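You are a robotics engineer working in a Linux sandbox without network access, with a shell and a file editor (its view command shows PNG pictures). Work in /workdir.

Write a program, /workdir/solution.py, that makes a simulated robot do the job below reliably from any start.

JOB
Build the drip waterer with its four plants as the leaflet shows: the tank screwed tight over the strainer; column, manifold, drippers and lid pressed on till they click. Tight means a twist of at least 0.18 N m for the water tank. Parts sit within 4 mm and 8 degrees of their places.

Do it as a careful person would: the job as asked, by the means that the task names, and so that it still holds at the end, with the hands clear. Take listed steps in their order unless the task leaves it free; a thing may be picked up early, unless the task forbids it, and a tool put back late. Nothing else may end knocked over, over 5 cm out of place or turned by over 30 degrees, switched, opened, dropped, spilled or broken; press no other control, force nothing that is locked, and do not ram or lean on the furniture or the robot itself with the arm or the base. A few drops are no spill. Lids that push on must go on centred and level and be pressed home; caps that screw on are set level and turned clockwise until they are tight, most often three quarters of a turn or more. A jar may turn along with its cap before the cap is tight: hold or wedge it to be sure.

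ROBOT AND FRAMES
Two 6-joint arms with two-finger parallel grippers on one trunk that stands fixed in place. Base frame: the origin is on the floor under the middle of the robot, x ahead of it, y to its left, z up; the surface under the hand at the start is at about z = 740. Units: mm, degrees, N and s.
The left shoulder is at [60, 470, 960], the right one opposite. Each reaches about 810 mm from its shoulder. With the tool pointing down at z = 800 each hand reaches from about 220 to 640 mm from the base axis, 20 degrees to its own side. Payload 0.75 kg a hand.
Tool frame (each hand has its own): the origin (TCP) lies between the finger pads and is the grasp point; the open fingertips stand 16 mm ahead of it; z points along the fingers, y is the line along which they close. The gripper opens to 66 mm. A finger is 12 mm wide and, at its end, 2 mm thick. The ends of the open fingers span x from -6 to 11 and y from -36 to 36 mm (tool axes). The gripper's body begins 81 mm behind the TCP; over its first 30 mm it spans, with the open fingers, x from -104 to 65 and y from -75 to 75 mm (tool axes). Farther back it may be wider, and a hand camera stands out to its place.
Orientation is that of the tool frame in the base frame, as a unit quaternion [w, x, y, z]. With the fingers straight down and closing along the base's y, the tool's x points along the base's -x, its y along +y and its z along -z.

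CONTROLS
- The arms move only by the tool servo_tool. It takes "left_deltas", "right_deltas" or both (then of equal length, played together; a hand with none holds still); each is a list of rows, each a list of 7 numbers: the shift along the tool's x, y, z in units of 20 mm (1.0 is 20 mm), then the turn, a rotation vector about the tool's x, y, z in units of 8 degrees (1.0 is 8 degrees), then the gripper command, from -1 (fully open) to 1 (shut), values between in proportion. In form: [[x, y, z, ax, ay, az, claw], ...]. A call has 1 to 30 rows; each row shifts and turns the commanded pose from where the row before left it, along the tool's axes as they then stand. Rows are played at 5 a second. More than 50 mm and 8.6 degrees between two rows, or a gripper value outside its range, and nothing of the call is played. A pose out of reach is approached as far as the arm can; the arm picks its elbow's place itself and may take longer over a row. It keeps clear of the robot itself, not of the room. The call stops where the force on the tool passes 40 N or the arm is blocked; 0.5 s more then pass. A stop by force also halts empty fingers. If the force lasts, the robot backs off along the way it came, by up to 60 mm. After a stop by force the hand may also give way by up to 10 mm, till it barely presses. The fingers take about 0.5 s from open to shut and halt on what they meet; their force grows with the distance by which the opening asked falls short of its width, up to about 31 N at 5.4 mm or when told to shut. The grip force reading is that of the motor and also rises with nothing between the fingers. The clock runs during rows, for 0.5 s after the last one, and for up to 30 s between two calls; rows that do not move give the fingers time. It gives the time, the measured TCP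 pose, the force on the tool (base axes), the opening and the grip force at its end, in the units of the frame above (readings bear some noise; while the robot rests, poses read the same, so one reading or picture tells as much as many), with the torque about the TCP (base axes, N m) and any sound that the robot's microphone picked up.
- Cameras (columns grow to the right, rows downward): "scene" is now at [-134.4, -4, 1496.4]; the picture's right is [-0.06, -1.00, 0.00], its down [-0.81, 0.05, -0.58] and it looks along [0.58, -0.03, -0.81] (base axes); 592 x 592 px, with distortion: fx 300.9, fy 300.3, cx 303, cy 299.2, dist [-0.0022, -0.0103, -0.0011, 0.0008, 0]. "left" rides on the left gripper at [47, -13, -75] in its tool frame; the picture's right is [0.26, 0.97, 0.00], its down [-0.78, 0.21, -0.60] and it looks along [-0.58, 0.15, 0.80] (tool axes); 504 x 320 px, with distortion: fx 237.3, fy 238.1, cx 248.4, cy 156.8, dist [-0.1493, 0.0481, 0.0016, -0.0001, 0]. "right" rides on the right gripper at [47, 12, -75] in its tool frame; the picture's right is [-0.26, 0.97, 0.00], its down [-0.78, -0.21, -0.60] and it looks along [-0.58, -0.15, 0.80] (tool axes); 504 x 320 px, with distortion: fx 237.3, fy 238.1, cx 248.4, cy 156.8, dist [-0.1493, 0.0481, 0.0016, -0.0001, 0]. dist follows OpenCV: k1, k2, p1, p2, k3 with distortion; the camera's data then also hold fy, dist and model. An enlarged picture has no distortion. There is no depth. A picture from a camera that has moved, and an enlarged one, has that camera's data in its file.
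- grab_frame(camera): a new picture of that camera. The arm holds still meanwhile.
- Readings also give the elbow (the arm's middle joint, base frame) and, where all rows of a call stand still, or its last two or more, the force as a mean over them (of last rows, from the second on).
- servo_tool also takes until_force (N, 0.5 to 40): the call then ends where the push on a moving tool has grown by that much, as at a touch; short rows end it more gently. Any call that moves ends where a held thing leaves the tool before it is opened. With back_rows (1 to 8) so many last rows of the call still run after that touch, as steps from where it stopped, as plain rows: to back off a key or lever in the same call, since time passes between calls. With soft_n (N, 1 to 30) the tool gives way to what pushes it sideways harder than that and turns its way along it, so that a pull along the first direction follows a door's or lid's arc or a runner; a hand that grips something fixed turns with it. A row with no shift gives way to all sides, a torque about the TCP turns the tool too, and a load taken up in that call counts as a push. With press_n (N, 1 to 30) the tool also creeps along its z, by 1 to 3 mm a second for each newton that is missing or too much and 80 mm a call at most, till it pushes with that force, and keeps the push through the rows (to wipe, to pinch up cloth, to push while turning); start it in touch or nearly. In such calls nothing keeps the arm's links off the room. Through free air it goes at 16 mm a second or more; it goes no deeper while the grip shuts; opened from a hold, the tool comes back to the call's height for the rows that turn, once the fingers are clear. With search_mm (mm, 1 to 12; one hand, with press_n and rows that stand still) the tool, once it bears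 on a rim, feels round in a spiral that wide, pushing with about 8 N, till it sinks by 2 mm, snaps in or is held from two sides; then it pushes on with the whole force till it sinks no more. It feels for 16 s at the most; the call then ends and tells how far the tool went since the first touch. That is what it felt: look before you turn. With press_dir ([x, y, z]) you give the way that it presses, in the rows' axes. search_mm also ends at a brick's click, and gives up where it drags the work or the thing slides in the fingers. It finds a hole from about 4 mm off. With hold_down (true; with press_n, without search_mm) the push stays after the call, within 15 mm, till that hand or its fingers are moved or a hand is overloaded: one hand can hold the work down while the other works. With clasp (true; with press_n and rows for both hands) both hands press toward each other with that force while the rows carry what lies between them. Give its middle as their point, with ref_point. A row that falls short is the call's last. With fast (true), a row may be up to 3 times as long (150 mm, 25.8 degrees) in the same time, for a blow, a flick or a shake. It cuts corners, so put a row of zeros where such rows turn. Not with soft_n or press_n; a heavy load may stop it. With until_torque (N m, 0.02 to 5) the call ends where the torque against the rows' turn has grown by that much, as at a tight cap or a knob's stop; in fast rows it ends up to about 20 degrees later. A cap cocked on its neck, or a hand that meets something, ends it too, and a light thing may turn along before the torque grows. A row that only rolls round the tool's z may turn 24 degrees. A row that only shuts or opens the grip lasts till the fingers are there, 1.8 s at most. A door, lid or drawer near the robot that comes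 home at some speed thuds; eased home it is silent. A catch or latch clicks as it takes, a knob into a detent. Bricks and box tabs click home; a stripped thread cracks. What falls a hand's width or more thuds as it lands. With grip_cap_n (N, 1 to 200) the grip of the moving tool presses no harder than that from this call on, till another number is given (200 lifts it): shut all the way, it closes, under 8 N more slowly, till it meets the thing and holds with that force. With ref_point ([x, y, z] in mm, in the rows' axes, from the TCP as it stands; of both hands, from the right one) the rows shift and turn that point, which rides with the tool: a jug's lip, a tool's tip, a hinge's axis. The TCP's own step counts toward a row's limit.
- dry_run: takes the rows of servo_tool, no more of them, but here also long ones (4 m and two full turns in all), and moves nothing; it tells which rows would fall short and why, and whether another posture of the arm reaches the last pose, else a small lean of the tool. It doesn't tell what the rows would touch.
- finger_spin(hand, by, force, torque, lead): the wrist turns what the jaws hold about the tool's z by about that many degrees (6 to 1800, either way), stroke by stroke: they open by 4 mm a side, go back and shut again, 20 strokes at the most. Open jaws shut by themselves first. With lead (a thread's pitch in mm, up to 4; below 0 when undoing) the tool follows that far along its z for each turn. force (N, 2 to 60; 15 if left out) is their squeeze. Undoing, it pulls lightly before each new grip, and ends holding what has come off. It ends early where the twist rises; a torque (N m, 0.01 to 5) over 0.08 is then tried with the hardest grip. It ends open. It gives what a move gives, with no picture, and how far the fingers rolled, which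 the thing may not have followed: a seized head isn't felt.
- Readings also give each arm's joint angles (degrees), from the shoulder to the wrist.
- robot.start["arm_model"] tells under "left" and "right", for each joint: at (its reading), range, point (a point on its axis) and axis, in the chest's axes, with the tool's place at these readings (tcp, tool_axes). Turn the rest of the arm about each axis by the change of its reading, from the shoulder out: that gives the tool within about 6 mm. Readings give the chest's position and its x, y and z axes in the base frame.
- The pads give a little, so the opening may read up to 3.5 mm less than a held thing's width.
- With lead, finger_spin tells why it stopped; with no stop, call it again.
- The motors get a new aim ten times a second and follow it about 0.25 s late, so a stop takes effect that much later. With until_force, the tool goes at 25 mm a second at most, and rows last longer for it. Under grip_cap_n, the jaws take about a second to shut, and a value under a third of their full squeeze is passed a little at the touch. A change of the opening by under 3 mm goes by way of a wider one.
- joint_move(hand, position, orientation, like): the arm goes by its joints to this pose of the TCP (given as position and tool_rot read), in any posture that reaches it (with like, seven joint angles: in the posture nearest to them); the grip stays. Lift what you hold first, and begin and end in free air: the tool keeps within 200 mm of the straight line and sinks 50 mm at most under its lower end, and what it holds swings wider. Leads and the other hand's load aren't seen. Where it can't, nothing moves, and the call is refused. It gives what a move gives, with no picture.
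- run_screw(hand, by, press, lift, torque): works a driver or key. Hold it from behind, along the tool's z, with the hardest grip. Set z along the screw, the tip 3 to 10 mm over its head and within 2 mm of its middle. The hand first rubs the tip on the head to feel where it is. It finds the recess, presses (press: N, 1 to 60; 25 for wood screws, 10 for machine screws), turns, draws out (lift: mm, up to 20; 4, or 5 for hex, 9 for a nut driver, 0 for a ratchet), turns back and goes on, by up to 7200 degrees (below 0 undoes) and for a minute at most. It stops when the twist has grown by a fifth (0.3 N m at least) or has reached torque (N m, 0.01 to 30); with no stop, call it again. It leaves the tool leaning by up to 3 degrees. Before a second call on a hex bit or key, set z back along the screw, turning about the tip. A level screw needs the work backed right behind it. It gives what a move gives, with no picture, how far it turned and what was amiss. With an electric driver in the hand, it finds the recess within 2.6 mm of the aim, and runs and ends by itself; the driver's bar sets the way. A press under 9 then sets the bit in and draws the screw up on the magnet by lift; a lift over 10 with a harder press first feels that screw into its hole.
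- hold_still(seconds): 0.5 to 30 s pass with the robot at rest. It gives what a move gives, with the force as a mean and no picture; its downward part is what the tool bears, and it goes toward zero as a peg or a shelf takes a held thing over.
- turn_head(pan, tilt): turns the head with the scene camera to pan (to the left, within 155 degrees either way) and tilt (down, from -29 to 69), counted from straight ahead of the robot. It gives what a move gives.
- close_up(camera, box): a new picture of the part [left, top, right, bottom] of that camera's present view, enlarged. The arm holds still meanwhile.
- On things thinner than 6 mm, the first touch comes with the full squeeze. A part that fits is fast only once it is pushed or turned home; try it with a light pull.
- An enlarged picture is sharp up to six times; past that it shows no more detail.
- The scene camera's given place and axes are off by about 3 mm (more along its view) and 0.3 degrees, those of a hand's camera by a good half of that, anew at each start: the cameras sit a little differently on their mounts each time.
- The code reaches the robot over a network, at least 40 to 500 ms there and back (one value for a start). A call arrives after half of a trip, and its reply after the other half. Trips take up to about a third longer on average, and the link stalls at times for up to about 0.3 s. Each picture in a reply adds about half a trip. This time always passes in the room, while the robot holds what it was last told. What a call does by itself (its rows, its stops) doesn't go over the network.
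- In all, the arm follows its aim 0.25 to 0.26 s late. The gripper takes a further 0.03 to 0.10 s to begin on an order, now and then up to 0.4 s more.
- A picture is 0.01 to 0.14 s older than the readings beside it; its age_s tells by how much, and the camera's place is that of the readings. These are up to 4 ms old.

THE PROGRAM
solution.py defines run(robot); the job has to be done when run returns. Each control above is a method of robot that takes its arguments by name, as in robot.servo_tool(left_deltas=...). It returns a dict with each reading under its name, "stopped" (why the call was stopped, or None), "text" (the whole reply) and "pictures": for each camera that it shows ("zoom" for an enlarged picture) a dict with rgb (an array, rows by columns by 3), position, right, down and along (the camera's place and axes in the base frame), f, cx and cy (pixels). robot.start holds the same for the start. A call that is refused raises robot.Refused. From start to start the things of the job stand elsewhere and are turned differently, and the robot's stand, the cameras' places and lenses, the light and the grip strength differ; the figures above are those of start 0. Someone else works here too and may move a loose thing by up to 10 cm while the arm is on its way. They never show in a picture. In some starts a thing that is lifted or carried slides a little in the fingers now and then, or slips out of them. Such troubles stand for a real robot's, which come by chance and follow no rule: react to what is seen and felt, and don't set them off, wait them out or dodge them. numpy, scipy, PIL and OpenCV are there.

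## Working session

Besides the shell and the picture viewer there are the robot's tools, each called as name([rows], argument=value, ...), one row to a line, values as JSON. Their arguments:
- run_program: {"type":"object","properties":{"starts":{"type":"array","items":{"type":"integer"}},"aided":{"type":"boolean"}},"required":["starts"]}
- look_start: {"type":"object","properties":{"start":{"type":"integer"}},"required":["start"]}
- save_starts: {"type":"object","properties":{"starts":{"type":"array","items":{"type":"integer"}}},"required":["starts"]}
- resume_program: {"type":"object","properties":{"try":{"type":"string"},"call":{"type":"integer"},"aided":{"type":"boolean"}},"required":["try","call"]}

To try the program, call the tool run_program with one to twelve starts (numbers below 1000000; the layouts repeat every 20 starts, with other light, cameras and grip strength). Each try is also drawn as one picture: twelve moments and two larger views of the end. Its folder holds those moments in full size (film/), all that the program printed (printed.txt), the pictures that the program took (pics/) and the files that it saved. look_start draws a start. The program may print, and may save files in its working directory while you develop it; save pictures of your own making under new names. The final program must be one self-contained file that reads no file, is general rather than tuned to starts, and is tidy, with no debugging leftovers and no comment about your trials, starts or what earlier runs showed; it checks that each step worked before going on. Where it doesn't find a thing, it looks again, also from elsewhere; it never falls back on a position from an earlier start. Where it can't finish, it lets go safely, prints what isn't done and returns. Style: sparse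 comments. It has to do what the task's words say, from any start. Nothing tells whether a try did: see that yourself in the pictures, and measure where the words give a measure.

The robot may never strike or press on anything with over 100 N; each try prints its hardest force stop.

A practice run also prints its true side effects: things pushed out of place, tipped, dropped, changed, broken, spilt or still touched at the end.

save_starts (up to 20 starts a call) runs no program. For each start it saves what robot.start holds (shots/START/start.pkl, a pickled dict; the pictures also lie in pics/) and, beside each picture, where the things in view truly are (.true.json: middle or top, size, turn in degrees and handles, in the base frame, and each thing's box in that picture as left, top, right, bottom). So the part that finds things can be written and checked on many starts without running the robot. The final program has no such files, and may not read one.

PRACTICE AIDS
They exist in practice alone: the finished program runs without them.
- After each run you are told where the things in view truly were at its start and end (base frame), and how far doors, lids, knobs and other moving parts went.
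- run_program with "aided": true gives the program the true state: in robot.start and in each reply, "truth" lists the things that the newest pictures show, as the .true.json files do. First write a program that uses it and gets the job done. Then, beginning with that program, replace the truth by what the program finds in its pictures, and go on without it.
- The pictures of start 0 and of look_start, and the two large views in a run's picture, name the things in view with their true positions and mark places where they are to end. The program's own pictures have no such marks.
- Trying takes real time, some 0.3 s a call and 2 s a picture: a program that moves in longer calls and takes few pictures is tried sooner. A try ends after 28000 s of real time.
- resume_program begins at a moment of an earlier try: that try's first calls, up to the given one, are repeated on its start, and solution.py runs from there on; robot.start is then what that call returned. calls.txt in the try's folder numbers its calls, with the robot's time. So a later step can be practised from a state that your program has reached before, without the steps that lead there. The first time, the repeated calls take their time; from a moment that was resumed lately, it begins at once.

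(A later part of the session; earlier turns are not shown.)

```bash
cd /workdir && cat src/h_job.py
```

```text
# --------------------------------------------------------------------- job

TRIES = 7
STROKE = np.linspace(30, -30, 9)  # the hand's headings in one turn of the tank
TIGHT = 0.27                      # N m over the free thread's twist


class Job(Workplace):

    @property
    def clicked(self):
        return self.heard.count("snap") > self.heard.count("pop")

    def prepare(self):
        for arm in self.arms:
            arm.move(arm.parked, free=False)
            arm.resync()
        self.survey()
        for arm, board in zip(self.arms, self.boards):
            self.travel(arm, facing(arm, self.base.at, 290, 20))
            self.align_camera(arm)
            for target, distance, lean, aside in ((self.base.at, 290, 20, 0), (board.at, 270, 0, 0),
                                                  (self.base.at + 60 * UP, 170, 30, 30)):
                self.travel(arm, facing(arm, target, distance, lean, aside))
                self.look([self.view(arm.camera)], {})
            self.park(arm)

    def watch(self, plan):
        """Points the other hand's camera at the part's seat, from as near as is safe."""
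        arm, goal = self.other(plan.arm), plan.seat.pose @ plan.grip.pose
        worker = np.concatenate([apply(T, plan.arm.hand.shape.cloud) + UP * z
                                 for T in (plan.arm.hand.pose, goal) for z in (-40, 0, 40, 80, 120)])
        arm.opening = OPEN
        for distance in range(250, 420, 20):
            T = facing(arm, apply(plan.seat.pose, UP * plan.part.kind.top / 2), distance, 33)
            if hand_shape(arm.side, OPEN).distance(apply(inverse(T), worker)).min() > 40:
                if norm(T[:3, 3] - arm.hand.at) > 20:
                    self.travel(arm, T)
                return
        self.park(arm)

    def way_in(self, plan):
        """The hand's pose at the grasp, and the shift from there that frees the fingers of the part."""
        part = plan.part
        T = part.pose @ plan.grip.taking
        out = unit(UP - T[2, 1] * T[:3, 1])
        return T, out * (((apply(part.pose, part.shape.vertices()) - apply(T, plan.grip.pinch)) @ out).max() + 24)

    def approach(self, plan):
        """Brings the open hand to where its camera sees the part well."""
        arm, obstacles = plan.arm, self.obstacles()
        if plan.part.astray:
            self.park(self.other(arm))
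        arm.opening = plan.grip.opening
        T, out = self.way_in(plan)
        for back in (55, 30, 0):
            hover = shifted(T, out + 10 * UP - back * T[:3, 2] * [1, 1, 0])
            if self.strain(arm, hover, arm.opening, obstacles) < 6:
                break
        self.travel(arm, hover)

    def grasp(self, plan):
        arm, part, pinch = plan.arm, plan.part, plan.grip.pinch
        doubt = np.array([3, 1.5, 4, 4] if part.astray else [3, 0.5, 0.3, 2])
        views = [self.view(arm.camera), self.view(self.head, part.at + UP * 30, 130)]
        part.lost = self.look(views, {part: part.leeway(*doubt)}).misses(part)
        near = [p for p in self.loose if p is not part and not p.astray and norm(p.at - part.at) < 170]
        if part.lost or not all([self.confirm(views, p) for p in near]):
            raise Trouble(f"the {part.name} or a part beside it is not where it was")
        _, out = self.way_in(plan)
        for shifts, step in (([out, out - 14 * unit(out)], 12), ([0], 4)):
            arm.move(*[shifted(part.pose @ plan.grip.taking, shift) for shift in shifts], step=step)
            part.lost = self.look([self.view(arm.camera)], {part: part.leeway(*doubt / 2)}).misses(part)
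            if part.lost:
                raise Trouble(f"the {part.name} is not at the fingers")
        arm.settle(part.pose @ plan.grip.taking, pinch, 1.0, 1.2 if pinch[2] > 10 else 2.5)
        self.close(plan)

    def close(self, plan):
        arm, part = plan.arm, plan.part
        arm.grip(0)
        if not -4.5 < arm.gap - plan.grip.width < 2.5:
            arm.grip(plan.grip.opening)
            part.lost = True
            raise Trouble(f"the fingers missed the {part.name}")
        arm.held, part.grip = part, plan.grip
        part.parent, part.local = arm.hand, inverse(plan.grip.pose)

    def lift(self, arm):
        arm.move(shifted(arm.hand.pose, UP * 30), step=3, free=False)

    def release(self, arm, seat):
        """Eases the push, but keeps a little of it, lest the part be pulled up again."""
        part, grip = arm.held, arm.held.grip
        arm.press([arm.q], grip.pinch, 1.5)
        arm.held = part.grip = None
        part.attach(seat)
        arm.grip(grip.opening)

    def withdraw(self, arm, kind):
        arm.move(shifted(arm.hand.pose, UP * (kind.top - kind.grip + 24)), step=8)

    def inspect(self, plan, leeway, wide=False):
        """Measures the part against its seat with both hands' cameras."""
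        part, arm = plan.part, plan.arm
        centre = apply(plan.seat.pose, UP * part.kind.top / 2)
        views = [self.view(arm.camera), self.view(self.other(arm).camera, centre, 85)]
        if wide:
            views.append(self.view(self.head, self.base.at + 40 * UP, 130))
        free = {part: part.leeway(*leeway), self.base: spread(1.5, 1.5, 0, 0, 0, 1)}
        if any(p.home and p.kind is MANIFOLD for p in self.parts):
            free[self.crown] = spread(0.3, 0.3, 0, 0, 0, 0.8)
        fit = self.look(views, free)
        if fit.misses(self.base):
            raise Trouble("the base is not where it was")
        return not fit.misses(part)

    def align(self, plan):
        arm, part, clear = plan.arm, plan.part, plan.part.kind.depth + 4
        turn = 0.15 if part.kind is COLUMN else 3  # flat fingers square the column up
        self.travel(arm, plan.aim(clear + 14))
        for attempt in range(5):
            if not (self.inspect(plan, (2, 4, 3, turn), not attempt) or self.inspect(plan, (4, 8, 10, turn), True)):
                raise Trouble(f"the {part.name} is not seen in the fingers")
            if attempt and norm(plan.offset[:2]) < 1.5 and norm(plan.offset[3:]) < 1.5 * DEG:
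                break
            arm.move(plan.aim(clear), step=4)
            arm.settle(plan.aim(clear), part.local[:3, 3])
        arm.settle(plan.aim(plan.offset[2]), part.local[:3, 3])

    def lower(self, plan):
        """Feeds the part down its axis, bearing on it and stirring a little wherever it sticks."""
        arm, kind, force, stuck = plan.arm, plan.part.kind, 0.0, False
        while force <= (kind.push if plan.offset[2] < kind.depth - 3 else 5) and not self.clicked:
            height = plan.offset[2]
            T = plan.aim(max(height - 4, min(height - 1, 0)))
            radius = 0.8 + 0.3 * force * (height > kind.depth - 3)
            stir = [shifted(T, [x, y, 0]) for x, y in compass(radius) if stuck and height > 3]
            arm.press(arm.path_through(stir + [T], 2.5), plan.grip.pinch, force)
            sunk = height - plan.offset[2]
            if kind is MANIFOLD and plan.offset[2] > 2 and not self.clicked:
                self.inspect(plan, (0.5, 0.5, 1, 2))
            stuck = sunk < 1
            force = force + 2.5 if stuck or height < -3 else max(force - 0.5 * max(sunk - 3, 0), 0)
        if not (self.clicked or plan.offset[2] < kind.depth - 3):
            arm.press([arm.q], plan.grip.pinch, 0)
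            raise Trouble(f"the {kind.name} did not go in")

    def check(self, plan, height=0.0, wide=False):
        """Finds a part that should rest in its seat at about this height, and tells how high it is."""
        part = plan.part
        part.parent, part.local = plan.seat, upright(UP * height)
        part.lost = not self.inspect(plan, (2, 2, 3, 3), wide)
        slack = 1.5 if self.clicked else 1
        if part.lost or norm(apply(part.local, UP * part.kind.grip)[:2]) > 3 * slack or tilt_of(part.local) > 6 * slack:
            raise Trouble(f"the {part.name} does not sit straight")
        return plan.offset[2]

    def screw(self, plan, height):
        """Turns the tank clockwise, grip by grip, till its twist stands well above that of the free thread."""
        arm, tank, free, excess = plan.arm, plan.part, [], [0.0]
        grip = grip_on(TANK, 45, TANK.pinch).turned(arm.heading_to(tank.at) - yaw_of(plan.seat.pose))
        plan = replace(plan, grip=grip.turned(STROKE[0]))
        tank.local = upright(UP * height)
        T, out = self.way_in(plan)
        self.travel(arm, shifted(T, out))
        arm.move(T, step=8)
        height = self.check(plan, height)
        for stroke in range(30):
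            tank.local = upright(UP * height)
            arm.move(*[tank.pose @ grip.turned(heading).pose for heading in STROKE[4 if stroke else 0::-4]])
            arm.settle(tank.pose @ plan.grip.pose, TANK.pinch)
            axis = upright(tank.at)
            self.close(plan)
            path = [arm.solve(axis @ upright(0, heading - STROKE[0]) @ inverse(axis) @ arm.hand.pose)
                    for heading in np.linspace(STROKE[0], STROKE[-1], 33)[1:]]
            if height > 3.2:
                arm.press(path[1::2], TANK.pinch, TANK.push)
            tight = height <= 3.2 and self.feel_round(arm, path, free, excess)
            self.release(arm, plan.seat)
            height = self.check(plan, max(height - 0.5, 0))
            if tight and height < 2:
                return self.withdraw(arm, TANK)
            if height > 14 - stroke / 2:
                break
        raise Trouble("the tank did not come tight")

    def feel_round(self, arm, path, free, excess):
        """Turns step by step, and by short steps once the twist rises.

        `free` collects the twists read along each stroke, `excess` what was read beyond their median.
        """
        marks = np.arange(4, len(path) + 1, 4)
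        usual = np.median(free or [np.full(len(marks), 0.25)], axis=0)
        done, twists = 0, {}
        while done < len(path):
            step = path[done:done + (1 if excess[-1] > 0.12 else 4 - done % 4)]
            arm.press(step[::-2][::-1], TANK.pinch, TANK.push)
            done += len(step)
            twists[done] = arm.torque[2]
            excess.append(twists[done] - np.interp(done, marks, usual))
            if excess[-1] > 1.55 * TIGHT or np.mean(excess[-3:]) > TIGHT:
                return True
        free.append([twists[mark] for mark in marks])
        return False

    def set_aside(self, plan):
        """Puts a part down on a spare seat."""
        arm, part = plan.arm, plan.part
        self.park(self.other(arm))
        if not part.grip:
            self.approach(plan)
            self.grasp(plan)
            self.lift(arm)
        self.travel(arm, plan.aim(20))
        self.look([self.view(arm.camera)], {part: part.leeway(2, 4, 3, 3)})
        arm.move(plan.aim(1), step=3, free=False)
        self.release(arm, None)
        part.local, part.astray = plan.seat.pose, True
        self.withdraw(arm, part.kind)

    def make_plan(self, part, seat):
        """A way to the seat; a part that lies awkwardly is first put down elsewhere."""
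        plan = self.direct_plan(part, seat)
        if (not plan or plan.cost > 12) and not part.has_entered(seat):
            for aside in self.aside_plans(part):
                onward = self.direct_plan(part, seat, aside.seat)
                if onward and (not plan or max(aside.cost, onward.cost) + 4 < plan.cost):
                    self.set_aside(aside)
                    plan = self.direct_plan(part, seat)
                    break
        if not plan:
            part.lost = not part.grip
            raise Trouble(f"no hand can take the {part.name} to its place")
        return plan

    def install(self, part, seat):
        entered = part.has_entered(seat)
        if entered:
            part.parent, part.local = seat, upright(apply(inverse(seat.pose), part.at))
        plan = self.make_plan(part, seat)
        if not part.grip:
            self.approach(plan)
        self.watch(plan)
        if not part.grip:
            self.grasp(plan)
        if not entered:
            self.lift(plan.arm)
            self.align(plan)
        self.lower(plan)
        self.release(plan.arm, plan.seat)
        self.withdraw(plan.arm, part.kind)
        if part.kind is TANK:
            self.screw(plan, self.check(plan, np.clip(plan.offset[2], 0, 9)))
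        if self.check(plan, wide=True) > 2.8 or (part.kind.clicks and not self.clicked):
            raise Trouble(f"the {part.name} is not home")
        part.local, part.home = np.eye(4), True

    def stand_back(self, seat, keep):
        """Takes the hands out of the way; one that still carries its part may `keep` it."""
        for arm in self.arms:
            part = arm.held
            if part and arm.gap < EMPTY:
                part.attach(None)
                arm.held, part.grip, part.lost = None, None, True
            elif part and (self.clicked or part.has_entered(seat)):
                self.release(arm, seat)
                self.withdraw(arm, part.kind)
            elif part and not keep:
                for plan in self.aside_plans(part)[:1]:
                    self.set_aside(plan)
        for arm in self.arms:
            if not arm.held:
                self.park(arm)
                arm.resync()

    def regroup(self, seat, keep):
        """Finds everything anew after a step has gone wrong."""
        self.stand_back(seat, keep)
        views = self.resurvey()
        for part in self.parts:
            if part.lost and not any(arm.held for arm in self.arms):
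                self.seek(part, views)
                self.stand_back(seat, keep)

    def fill(self, kind, place):
        seat = Body("seat", None, upright([*place, kind.seat]), self.base if kind in (COLUMN, POT) else self.crown)
        part = min((p for p in self.parts if p.kind is kind and not p.home),
                   key=lambda p: (p.lost, min(norm(p.at - arm.shoulder) for arm in self.arms)))
        self.heard = ""
        for attempt in range(TRIES):
            with self.trying(kind.name):
                if attempt:
                    self.regroup(seat, keep=attempt % 3 > 0)
                if part.lost:
                    raise Trouble(f"the {kind.name} was not found")
                return self.install(part, seat)
        self.finish(seat)
        raise Trouble(f"the {kind.name} could not be fitted")

    def finish(self, seat):
        for _ in range(3):
            with self.trying("standing back"):
                return self.stand_back(seat, keep=False)

    @contextmanager
    def trying(self, step):
        try:
            yield
        except (Trouble, ValueError, self.robot.Refused) as trouble:
            print(f"{step}: {trouble}")

    def places(self, kind):
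        """Those far from the hand that will bring the parts come first."""
        shoulder = self.arms[kind not in (COLUMN, POT)].shoulder
        return sorted(kind.places, key=lambda place: -norm(apply(self.base.pose, [*place, 0]) - shoulder))

    def build(self):
        self.prepare()
        for kind in KINDS:
            for place in self.places(kind):
                self.fill(kind, place)
                if self.heard.count("pop") > self.heard.count("snap"):
                    print(f"Not done: a part clicked out again while the {kind.name} was fitted.")
        self.finish(self.base)


def run(robot):
    job = Job(robot)
    with job.trying("Stopped"):
        job.build()
    left = [kind.name for kind in KINDS if sum(p.home for p in job.parts if p.kind is kind) < len(kind.places)]
    print("Not fitted: " + ", ".join(left) if left else "All parts are fitted.")
```

```bash
cd /workdir && cat src/g_plan.py src/f_world.py
```

```text
# ---------------------------------------------------------------- planning

@dataclass
class Grip:
    pose: np.ndarray     # the hand in the part's frame
    pinch: tuple
    width: float
    cost: float
    askew: float         # by so many degrees the closing fingers turn the part

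    @property
    def opening(self):
        return min(self.width + 14 + abs(self.askew) / 3, OPEN)

    @property
    def taking(self):
        return self.pose @ upright(0, self.askew)

    def turned(self, heading):
        return replace(self, pose=upright(0, heading) @ self.pose)


def grip_on(kind, lean, pinch, roll=0, shift=0, askew=0):
    """The fingers on a part's sides or, rolled a quarter turn, on its ends."""
    axes = leaning(0, lean) @ rot(UP * roll * DEG)
    height, width, cost = (kind.top / 2, kind.top, 4) if roll % 180 else (kind.grip + shift, kind.width, 0)
    cost += (pinch != kind.pinch) + abs(askew) / 12
    return Grip(pose(UP * height - axes @ pinch, axes), pinch, width, cost, askew)


def odd_grips(kind, leans, *variants):
    """Grips for a part that has fallen; a thin one is also taken by the very fingertips."""
    pinches = [kind.pinch] + [(3, 0, min(20 - kind.width / 2, 13))] * (kind.width < 25)
    grips = [grip_on(kind, *way) for way in product(leans, pinches, *variants)]
    return [grip for grip in grips if hand_shape("left", round(grip.width + 3))
            .distance(apply(inverse(grip.pose), kind.shape.cloud)).min() > 0]


@dataclass
class Plan:
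    cost: float
    part: Part
    arm: Arm
    grip: Grip
    seat: Body

    @property
    def offset(self):
        return twist_to(self.seat.pose, self.part.pose)

    def aim(self, height):
        """The hand's pose that holds the part this far over its seat."""
        return shifted(self.seat.pose, UP * height) @ inverse(self.part.local)


def facing(arm, target, distance, lean, aside=0):
    """The pose in which a hand's camera has the target before it."""
    axes = leaning(arm.heading_to(target) + aside, lean)
    return pose(target - axes @ apply(arm.camera.local, [0, -0.1 * distance, distance]), axes)


class Workplace(World):
    """Ways for the hands among the things, and the search for lost parts."""

    def other(self, arm):
        return self.arms[arm is self.arms[0]]

    def obstacles(self, without=None):
        return np.concatenate([apply(b.pose, b.shape.cloud) for b in self.things if b is not without])

    def strain(self, arm, T, opening, obstacles):
        """How awkward a pose of the hand is: stretched, near a straight wrist, or close to things."""
        stretch, hand = arm.stretch(T), hand_shape(arm.side, round(opening))
        if not 170 < stretch < 588 or apply(T, hand.vertices())[:, 2].min() < TABLE:
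            return np.inf
        points = apply(inverse(T), obstacles)
        points = points[(abs(points[:, 0]) < 120) & (abs(points[:, 1]) < 90)]
        cost = max(stretch - 510, 260 - stretch, 0) ** 2 / 2000
        for front, back, least, wanted in ((20, 0, -0.5, 2), (0, -20, 0.5, 4), (-20, -60, 1.5, 7), (-60, -240, 3, 14)):
            room = hand.distance(points[(points[:, 2] < front) & (points[:, 2] >= back)]).min(initial=wanted)
            if room < least:
                return np.inf
            cost += 4 * ((wanted - room) / (wanted - least)) ** 2
        try:
            q = np.array([arm.solve(shifted(T, UP * z)) for z in (0, 35, max(940 - T[2, 3], 50))]) / DEG
        except Trouble:
            return np.inf
        bend, swing = q[:2, 4].min(), np.ptp(q[:2, 3])
        spare = np.minimum(q - arm.limits[0] / DEG, arm.limits[1] / DEG - q).min(0)
        roll = spare[[3, 5]].min()
        if bend < 12 or roll < 8 or spare.min() < 0 or np.ptp(q[:, 5]) > 170:
            return np.inf
        cost += (max(24 - bend, 0) ** 2 + max(28 - roll, 0) ** 2) / 80 + max(4 - spare[1], 0) ** 2 / 5
        return cost + (swing / 20) ** 2 + (q[0, 4] / 70) ** 2

    def plans(self, part, seats, grips, start=None):
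        """Ways to take a part to one of the seats, from where it is or from `start`; the easiest first."""
        kind, obstacles, found = part.kind, self.obstacles(part), []

        def strains(arm, body, hand, opening):
            costs = [(h, self.strain(arm, body.pose @ upright(0, h) @ hand, opening, obstacles))
                     for h in range(0, 360, {COLUMN: 90, POT: 5}.get(kind, 10))]
            return [(h, cost) for h, cost in costs if cost < np.inf]

        held = [(arm, replace(part.grip, pose=inverse(part.local))) for arm in self.arms if arm.held is part and not start]
        for arm, grip in held or product(self.arms, grips):
            picks = [(0, 0)] if held else strains(arm, start or part, grip.taking, grip.opening)
            for seat in seats if picks else []:
                period = 360 if part.has_entered(seat) else 90 if kind.square else 5
                puts = strains(arm, seat, grip.pose, grip.opening)
                ways = [(grip.cost + pick + put, a, b - a) for a, pick in picks for b, put in puts if (b - a) % period == 0]
                if ways:
                    cost, heading, turn = min(ways)
                    found.append(Plan(cost, part, arm, grip.turned(heading), Body("seat", None, upright(0, turn), seat)))
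        return sorted(found, key=lambda plan: plan.cost)

    def direct_plan(self, part, seat, start=None):
        kind = part.kind
        found = self.plans(part, [seat], [grip_on(kind, lean, kind.pinch) for lean in kind.leans], start)
        if not found or found[0].cost > 7:
            found += self.plans(part, [seat], odd_grips(kind, range(30, 91, 10), (0, 180)), start)
        return min(found, key=lambda plan: plan.cost, default=None)

    def spare_seats(self, part):
        """Poses in which a part can be put down: far left, in front of the base, or on the parts' board."""
        kind, points = part.kind, self.obstacles(part)
        grid = np.mgrid[-1:1:11j, -1:1:11j, 0:1].reshape(3, -1).T
        areas = [grid * [70, 45, 0] + [470, 475, TABLE], grid * [10, 60, 0] + [360, 0, TABLE],
                 apply(self.boards[1].pose, grid * 85 + UP * BOARD)]
        rests = [upright(0)] * kind.stands
        if kind not in (MANIFOLD, LID):
            rests += [tipped(yaw, 90) @ upright(-UP * kind.top / 2) for yaw in range(0, 360, 90)]
        for spots in areas:
            room = KDTree(points[points[:, 2] > spots[0, 2] + 2, :2]).query(spots[:, :2])[0]
            reach = np.min([np.linalg.norm((spots - arm.shoulder)[:, :2], axis=1) for arm in self.arms], axis=0)
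            best = np.argmax(room.clip(0, 95) - abs(reach - 420) / 4)
            for rest in rests:
                corners = apply(rest, kind.shape.vertices())
                if room[best] > np.linalg.norm(corners[:, :2], axis=1).max() + 8:
                    yield Body("spare", None, shifted(rest, spots[best] - UP * corners[:, 2].min()))

    def aside_plans(self, part):
        """For each spare seat, the easiest way to put the part there."""
        slack = [(-34, -17, 0, 10), (-45, -30, -15, 0, 15, 30, 45)] if part.kind is COLUMN else []
        grips = odd_grips(part.kind, range(0, 181, 15), (0, 180), *slack)
        if part.kind in (DRIPPER, STRAINER):
            grips += odd_grips(part.kind, [90], (90, 270))
        best = {}
        for plan in self.plans(part, list(self.spare_seats(part)), grips):
            best.setdefault(plan.seat.parent, plan)
        return sorted(best.values(), key=lambda plan: plan.cost + tilt_of(plan.seat.pose) / 20)

    def travel(self, arm, T):
        """Up, across above everything on the way, and down."""
        here = arm.hand.pose
        load = arm.hand.shape.vertices()
        if arm.held:
            load = np.r_[load, apply(arm.held.local, arm.held.shape.vertices())]
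        hang = max(-(load @ arm.true_pose(q)[2, :3]).min() for q in [arm.q] + arm.path_through([T]))
        points, way = self.obstacles(arm.held) - here[:3, 3] * [1, 1, 0], (T - here)[:2, 3]
        along = np.clip(points[:, :2] @ way / max(way @ way, 1), 0, 1)
        near = np.linalg.norm(points[:, :2] - along[:, None] * way, axis=1) < 125
        unseen = max(part.kind.top * part.lost for part in self.parts)
        height = points[near, 2].max(initial=TABLE) + unseen + hang + 18
        raised = [shifted(P, UP * (height - P[2, 3])) for P in (here, T) if P[2, 3] < height - 2]
        arm.move(*raised, T)

    def park(self, arm):
        if norm(arm.hand.at - arm.parked[:3, 3]) > 25:
            self.travel(arm, arm.parked)

    def peer(self, target, unlike=(0, 0, 0)):
        """A hand camera's view of the target, if possible across the direction `unlike`."""
        obstacles, options = self.obstacles(), []
        for arm, distance, lean, aside in product(self.arms, (210, 270, 350), (-15, 0, 20, 35), (-40, 0, 40)):
            T = facing(arm, target, distance, lean, aside)
            eye = apply(T, arm.camera.local[:3, 3])
            alike = unit(target - eye) @ unlike
            hidden = any(b.shape.hides(apply(inverse(b.pose), eye), apply(inverse(b.pose), [target]))[0] for b in self.things)
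            cost = self.strain(arm, T, OPEN, obstacles) + distance / 40 + lean / 20 + 30 * max(alike - 0.8, 0) + 6 * hidden
            options.append((cost, arm, T))
        _, arm, T = min(options, key=lambda o: o[0])
        self.park(self.other(arm))
        arm.opening = OPEN
        self.travel(arm, T)
        view = self.view(arm.camera, target, 120)
        self.look([view], {})
        return view.freeze()

    def sightings(self, kind, views):
        """The spots at which the views most likely show an unknown part, each with its view."""
        rests = [shifted(T, UP * (TABLE + BOARD - apply(T, kind.shape.vertices())[:, 2].min()))
                 for T in kind.attitudes({MANIFOLD: [0], LID: [0, 135], POT: [0, 80]}.get(kind, [0, 90]))]
        for view, known in product(views, self.known):
            view.blank(known)
        found = []
        for T, view in self.candidates(views, kind.shape, rests, 8, 30):
            guess, middle = Part(kind, T), apply(T, UP * kind.top / 2)
            share, count = self.fit([view], {guess: guess.leeway(2, 2, 6, 6)}, [guess]).support()
            if kind is POT:
                share *= 0.5 + 0.5 * view.shows(LEAF, apply(guess.pose, UP * 56))
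            found.append((share * count / (count + 10), middle, middle, view))
        return best_apart(found, 0.1, 30)[:2]

    def seek(self, part, overview):
        """Looks for a lost part, however it lies: from the head, then from the hands."""
        part.attach(None)
        last = np.r_[part.at[:2].clip(*WORKTOP), TABLE]
        targets = [last] + [self.base.at + [40, y, 0] for y in (80, -80)] + [board.at for board in self.boards]
        for views in chain([overview], ([self.peer(target + 30 * UP)] for target in targets)):
            if any(self.examine(part, spot, view) for spot, view in self.sightings(part.kind, views)):
                part.lost, part.astray = False, True
                return
        part.local = upright(last)

    def room(self, points):
        """Each point's distance from the table and all that is known to be on it."""
        return np.min([points[:, 2] - TABLE] + [b.shape.distance(apply(inverse(b.pose), points)) for b in self.things], 0)

    def examine(self, part, spot, first):
        """Takes a second view of what a first one shows at a spot, and tells whether the part fits both."""
        kind, ray = part.kind, unit(spot - first.camera.at)
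        line = spot + np.outer(TABLE + np.arange(240, 0, 2.5 * ray[2]) - spot[2], ray / ray[2])
        room = self.room(line)
        target = line[np.argmax(room < 6)]
        second = self.peer(target, ray)
        for known in self.known:
            second.blank(known)
        across = np.mgrid[-15:16:2.5, -15:16:2.5].reshape(2, -1).T @ np.linalg.svd([ray])[2][1:]
        along = (line[room < kind.top / 2 + 10, None] + across[::4] / 4).reshape(-1, 3) - target
        guesses = [(0, shifted(T, target)) for T in kind.attitudes(range(0, 46 if kind is MANIFOLD else 181, 15))]
        for view, shifts, kept in ((first, across, 150), (second, along, 6)):
            scans = [(score + view.scan(kind.shape, T, shifts), T) for score, T in guesses]
            guesses = sorted([(s.max(), shifted(T, shifts[s.argmax()])) for s, T in scans], key=lambda g: -g[0])[:kept]
        fits = []
        for _, part.local in guesses:
            fit = self.fit([first, second], {part: part.leeway(2.5, 2.5, 7, 7)}, [part])
            seen = all(share > 0.45 and count > 12 for share, count in (fit.support(view=v) for v in (first, second)))
            corners = apply(part.pose, kind.shape.vertices())
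            if seen and corners[:, 2].min() > TABLE - 7 and self.room(corners).min() < 7:
                fits.append((fit.score, part.local))
        _, part.local = max(fits, key=lambda f: f[0], default=guesses[0])
        return bool(fits)


# ------------------------------------------------------------------- world

WORKTOP = np.array([[280.0, -640.0], [770.0, 600.0]])


def best_apart(found, least, apart):
    """Of rows of score, spot and more, the `more` of the best ones that lie apart."""
    kept = []
    for score, spot, *more in sorted(found, key=lambda row: -row[0]):
        if score > least and all(norm(spot - other) > apart for other, _ in kept):
            kept.append((spot, more))
    return [more for _, more in kept]


class Part(Body):
    def __init__(self, kind, local=None):
        super().__init__(kind.name, kind.shape, local)
        self.kind, self.grip = kind, None
        self.lost, self.astray, self.home = local is None, False, False

    def leeway(self, shift, height, tilt, turn):
        """Covariance of its twist about its grip; a round part's turn about its own axis is left alone."""
        to_parent = np.eye(3) if self.parent is None else self.parent.pose[:3, :3].T
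        axes = self.local[:3, :3]
        frame = np.block([[to_parent, np.cross(self.kind.grip * axes[:, 2], axes.T).T], [np.zeros((3, 3)), axes]])
        return frame @ spread(shift, shift, height, tilt, tilt, turn * self.kind.square) @ frame.T

    def has_entered(self, seat):
        T = inverse(seat.pose) @ self.pose
        return norm(T[:2, 3]) < 4.5 and -12 < T[2, 3] < self.kind.depth - 3 and tilt_of(T) < 10


class World:
    """The robot, and what its cameras have shown of the things on the table."""

    def __init__(self, robot):
        self.robot, self.heard = robot, ""
        self.arms = [Arm(self, side) for side in ("left", "right")]
        self.lenses = {name: (p["f"], np.array([p["cx"], p["cy"]]), np.array(np.shape(p["rgb"])[1::-1]))
                       for name, p in robot.start["pictures"].items()}
        self.head = Body("scene")
        self.base = Body("base", base_shape())
        self.crown = Body("crown", parent=self.base)  # all that the column carries
        self.boards, self.parts = [], []

    @property
    def known(self):
        return [part for part in self.parts if not part.lost]

    @property
    def loose(self):
        return [part for part in self.known if not (part.home or part.grip)]

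    @property
    def things(self):
        return [self.base] + self.boards + self.known

    def call(self, control, **arguments):
        reply = getattr(self.robot, control)(**arguments)
        for arm in self.arms:
            arm.read(reply)
        self.heard += "".join(line for line in reply["text"].lower().splitlines() if "heard" in line)
        return reply

    def view(self, camera, centre=None, radius=None):
        f, principal, size = self.lenses[camera.name]
        middle = half = size / 2
        if centre is not None:
            p = apply(inverse(camera.pose), centre)
            scale = f / max(p[2], 1)
            half = half * min(scale * radius / half[1], 1)
            middle = np.clip(principal + scale * p[:2], half, size - half)
        box = [int(round(c)) for c in np.r_[middle - half, middle + half]]
        limbs = [body for arm in self.arms for body in [arm.hand] + arm.links]
        return View(camera, self.robot.close_up(camera=camera.name, box=box)["pictures"]["zoom"], limbs)

    def turn_head(self, pan, tilt):
        self.call("turn_head", pan=pan, tilt=tilt)
        self.call("hold_still", seconds=0.5)
        self.head.local = camera_pose(self.robot.grab_frame(camera="scene")["pictures"]["scene"])

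    def fit(self, views, free, bodies=None, search=True):
        return Fit([(view, bodies or self.things) for view in views], free, self.things, search)

    def look(self, views, free):
        """Fits the free things and the hands whose cameras took the views."""
        priors = {arm: arm.uncertainty() for arm in self.arms if any(v.camera is arm.camera for v in views)}
        fit = self.fit(views, {**free, **{arm.hand: prior for arm, prior in priors.items()}})
        for arm, prior in priors.items():
            if all(fit.support(view=v)[0] > 0.35 for v in views if v.camera is arm.camera):
                arm.learn(prior, fit.covariance(arm.hand))
            arm.hand.local = arm.true_pose(arm.q)
        return fit

    def overview(self):
        return [self.view(self.head, [495, y, TABLE + 20], 200) for y in (330, -20, -370)]

    def candidates(self, views, shape, rests, count, apart):
        """The likeliest poses of a shape; `rests` are poses at x = y = 0 in which it could lie."""
        found = []
        for view in views:
            middle = view.on_level(view.size / 2, TABLE) * [1, 1, 0]
            spots = middle + np.mgrid[-250:300:2.5, -240:240:2.5, 0:1].reshape(3, -1).T
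            spots = spots[((spots[:, :2] > WORKTOP[0]) & (spots[:, :2] < WORKTOP[1])).all(1)]
            scores = np.array([view.scan(shape, shifted(rest, middle), spots - middle) for rest in rests])
            for _ in range(count if scores.size else 0):
                rest, spot = np.unravel_index(scores.argmax(), scores.shape)
                found.append((scores[rest, spot], spots[spot], shifted(rests[rest], spots[spot]), view))
                scores[:, np.linalg.norm(spots - spots[spot], axis=1) < apart] = 0
        return best_apart(found, 0.25, apart)[:count]

    def detect(self, views, shape, height, count, square, yaw=0):
        """Poses of up to `count` things of this shape that stand on the table or a board."""
        reach = np.linalg.norm(shape.vertices()[:, :2], axis=1).max()
        yaws = yaw + np.arange(-45, 45, 6 if reach > 40 else 18) if square else [0]
        found = []
        for T, view in self.candidates(views, shape, [upright(UP * (TABLE + height), a) for a in yaws], count + 2, 12):
            body = Body("", shape, T)
            fit = Fit([(view, [body])], {body: spread(2, 2, 0, 0, 0, 5 * square)}, search=square)
            found.append((fit.support()[0], body.at, body.pose))
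        return [T for T, in best_apart(found, 0.3, 1.8 * reach)[:count]]

    def survey(self):
        """Finds the base, the parts and their boards, and levels the head camera by them."""
        for pan, tilt in ((0, 47), (8, 53), (-6, 42)):
            self.turn_head(pan, tilt)
            views = self.overview()
            bases = self.detect(views, self.base.shape, 0, 1, True)
            self.parts = []
            for kind in KINDS:
                poses = self.detect(views, kind.shape, kind.stored, len(kind.places), kind.square)
                self.parts += [Part(kind, T) for T, _ in zip_longest(poses, kind.places)]
            if bases and self.loose == self.parts:
                break
        if not bases:
            raise Trouble("the base was not found")
        self.base.local = bases[0]
        self.boards = [Body("board", shape, self.board_pose(slots)) for shape, slots in BOARDS]
        free = {part: part.leeway(3, 0, 0, 3) for part in self.loose}
        free.update({body: spread(3, 3, 0, 0, 0, 1.5) for body in self.boards + [self.base]})
        self.fit(views, {**free, self.head: spread(0, 0, 4, 0.4, 0.4, 0)}, search=False)

    def resurvey(self):
        """Finds the base and the boards anew, and notes which parts are gone from their spots."""
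        views = [view.freeze() for view in self.overview()]
        for body in [self.base] + self.boards:
            fit = self.fit(views, {body: spread(4, 4, 0, 0, 0, 2)}, [body])
            if fit.misses(body):
                fit.undo()
                for T in self.detect(views, body.shape, 0, 1, True, yaw_of(body.pose)):
                    body.local = T
        for part in self.loose:
            self.confirm(views, part)
        return views

    def confirm(self, views, part):
        fit = self.fit(views, {part: part.leeway(2.5, 0, 0, 2)}, [part])
        fit.undo()
        part.lost = fit.misses(part)
        return not part.lost

    def board_pose(self, slots):
        """The pose that puts most of a board's slots under parts of their kind."""
        pairs = np.array([(complex(*at), complex(*p.at[:2])) for kind, at in slots for p in self.loose if p.kind is kind])
        options = []
        for (a, seen_a), (b, seen_b) in combinations(pairs, 2):
            if a != b and seen_a != seen_b:
                turn = np.exp(1j * np.angle((seen_b - seen_a) / (b - a)))
                at = (seen_a + seen_b - turn * (a + b)) / 2
                options.append((np.exp(-abs(at + turn * pairs[:, 0] - pairs[:, 1]) ** 2 / 50).sum(), at, turn))
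        _, at, turn = max(options, key=lambda o: o[0])
        return upright([at.real, at.imag, TABLE], np.angle(turn) / DEG)

    def align_camera(self, arm):
        """Finds the hand camera's place from the fingers' outlines at two openings."""
        sights = []
        for opening in (24, OPEN):
            arm.grip(opening)
            sights.append((self.view(arm.camera), [Body("fingers", finger_outline(arm.gap), None, arm.hand)]))
        fit = Fit(sights, {arm.camera: spread(1.5, 1.5, 1.5, 0.15, 0.15, 0.15)})
        if fit.support()[0] < 0.4:
            fit.undo()
```

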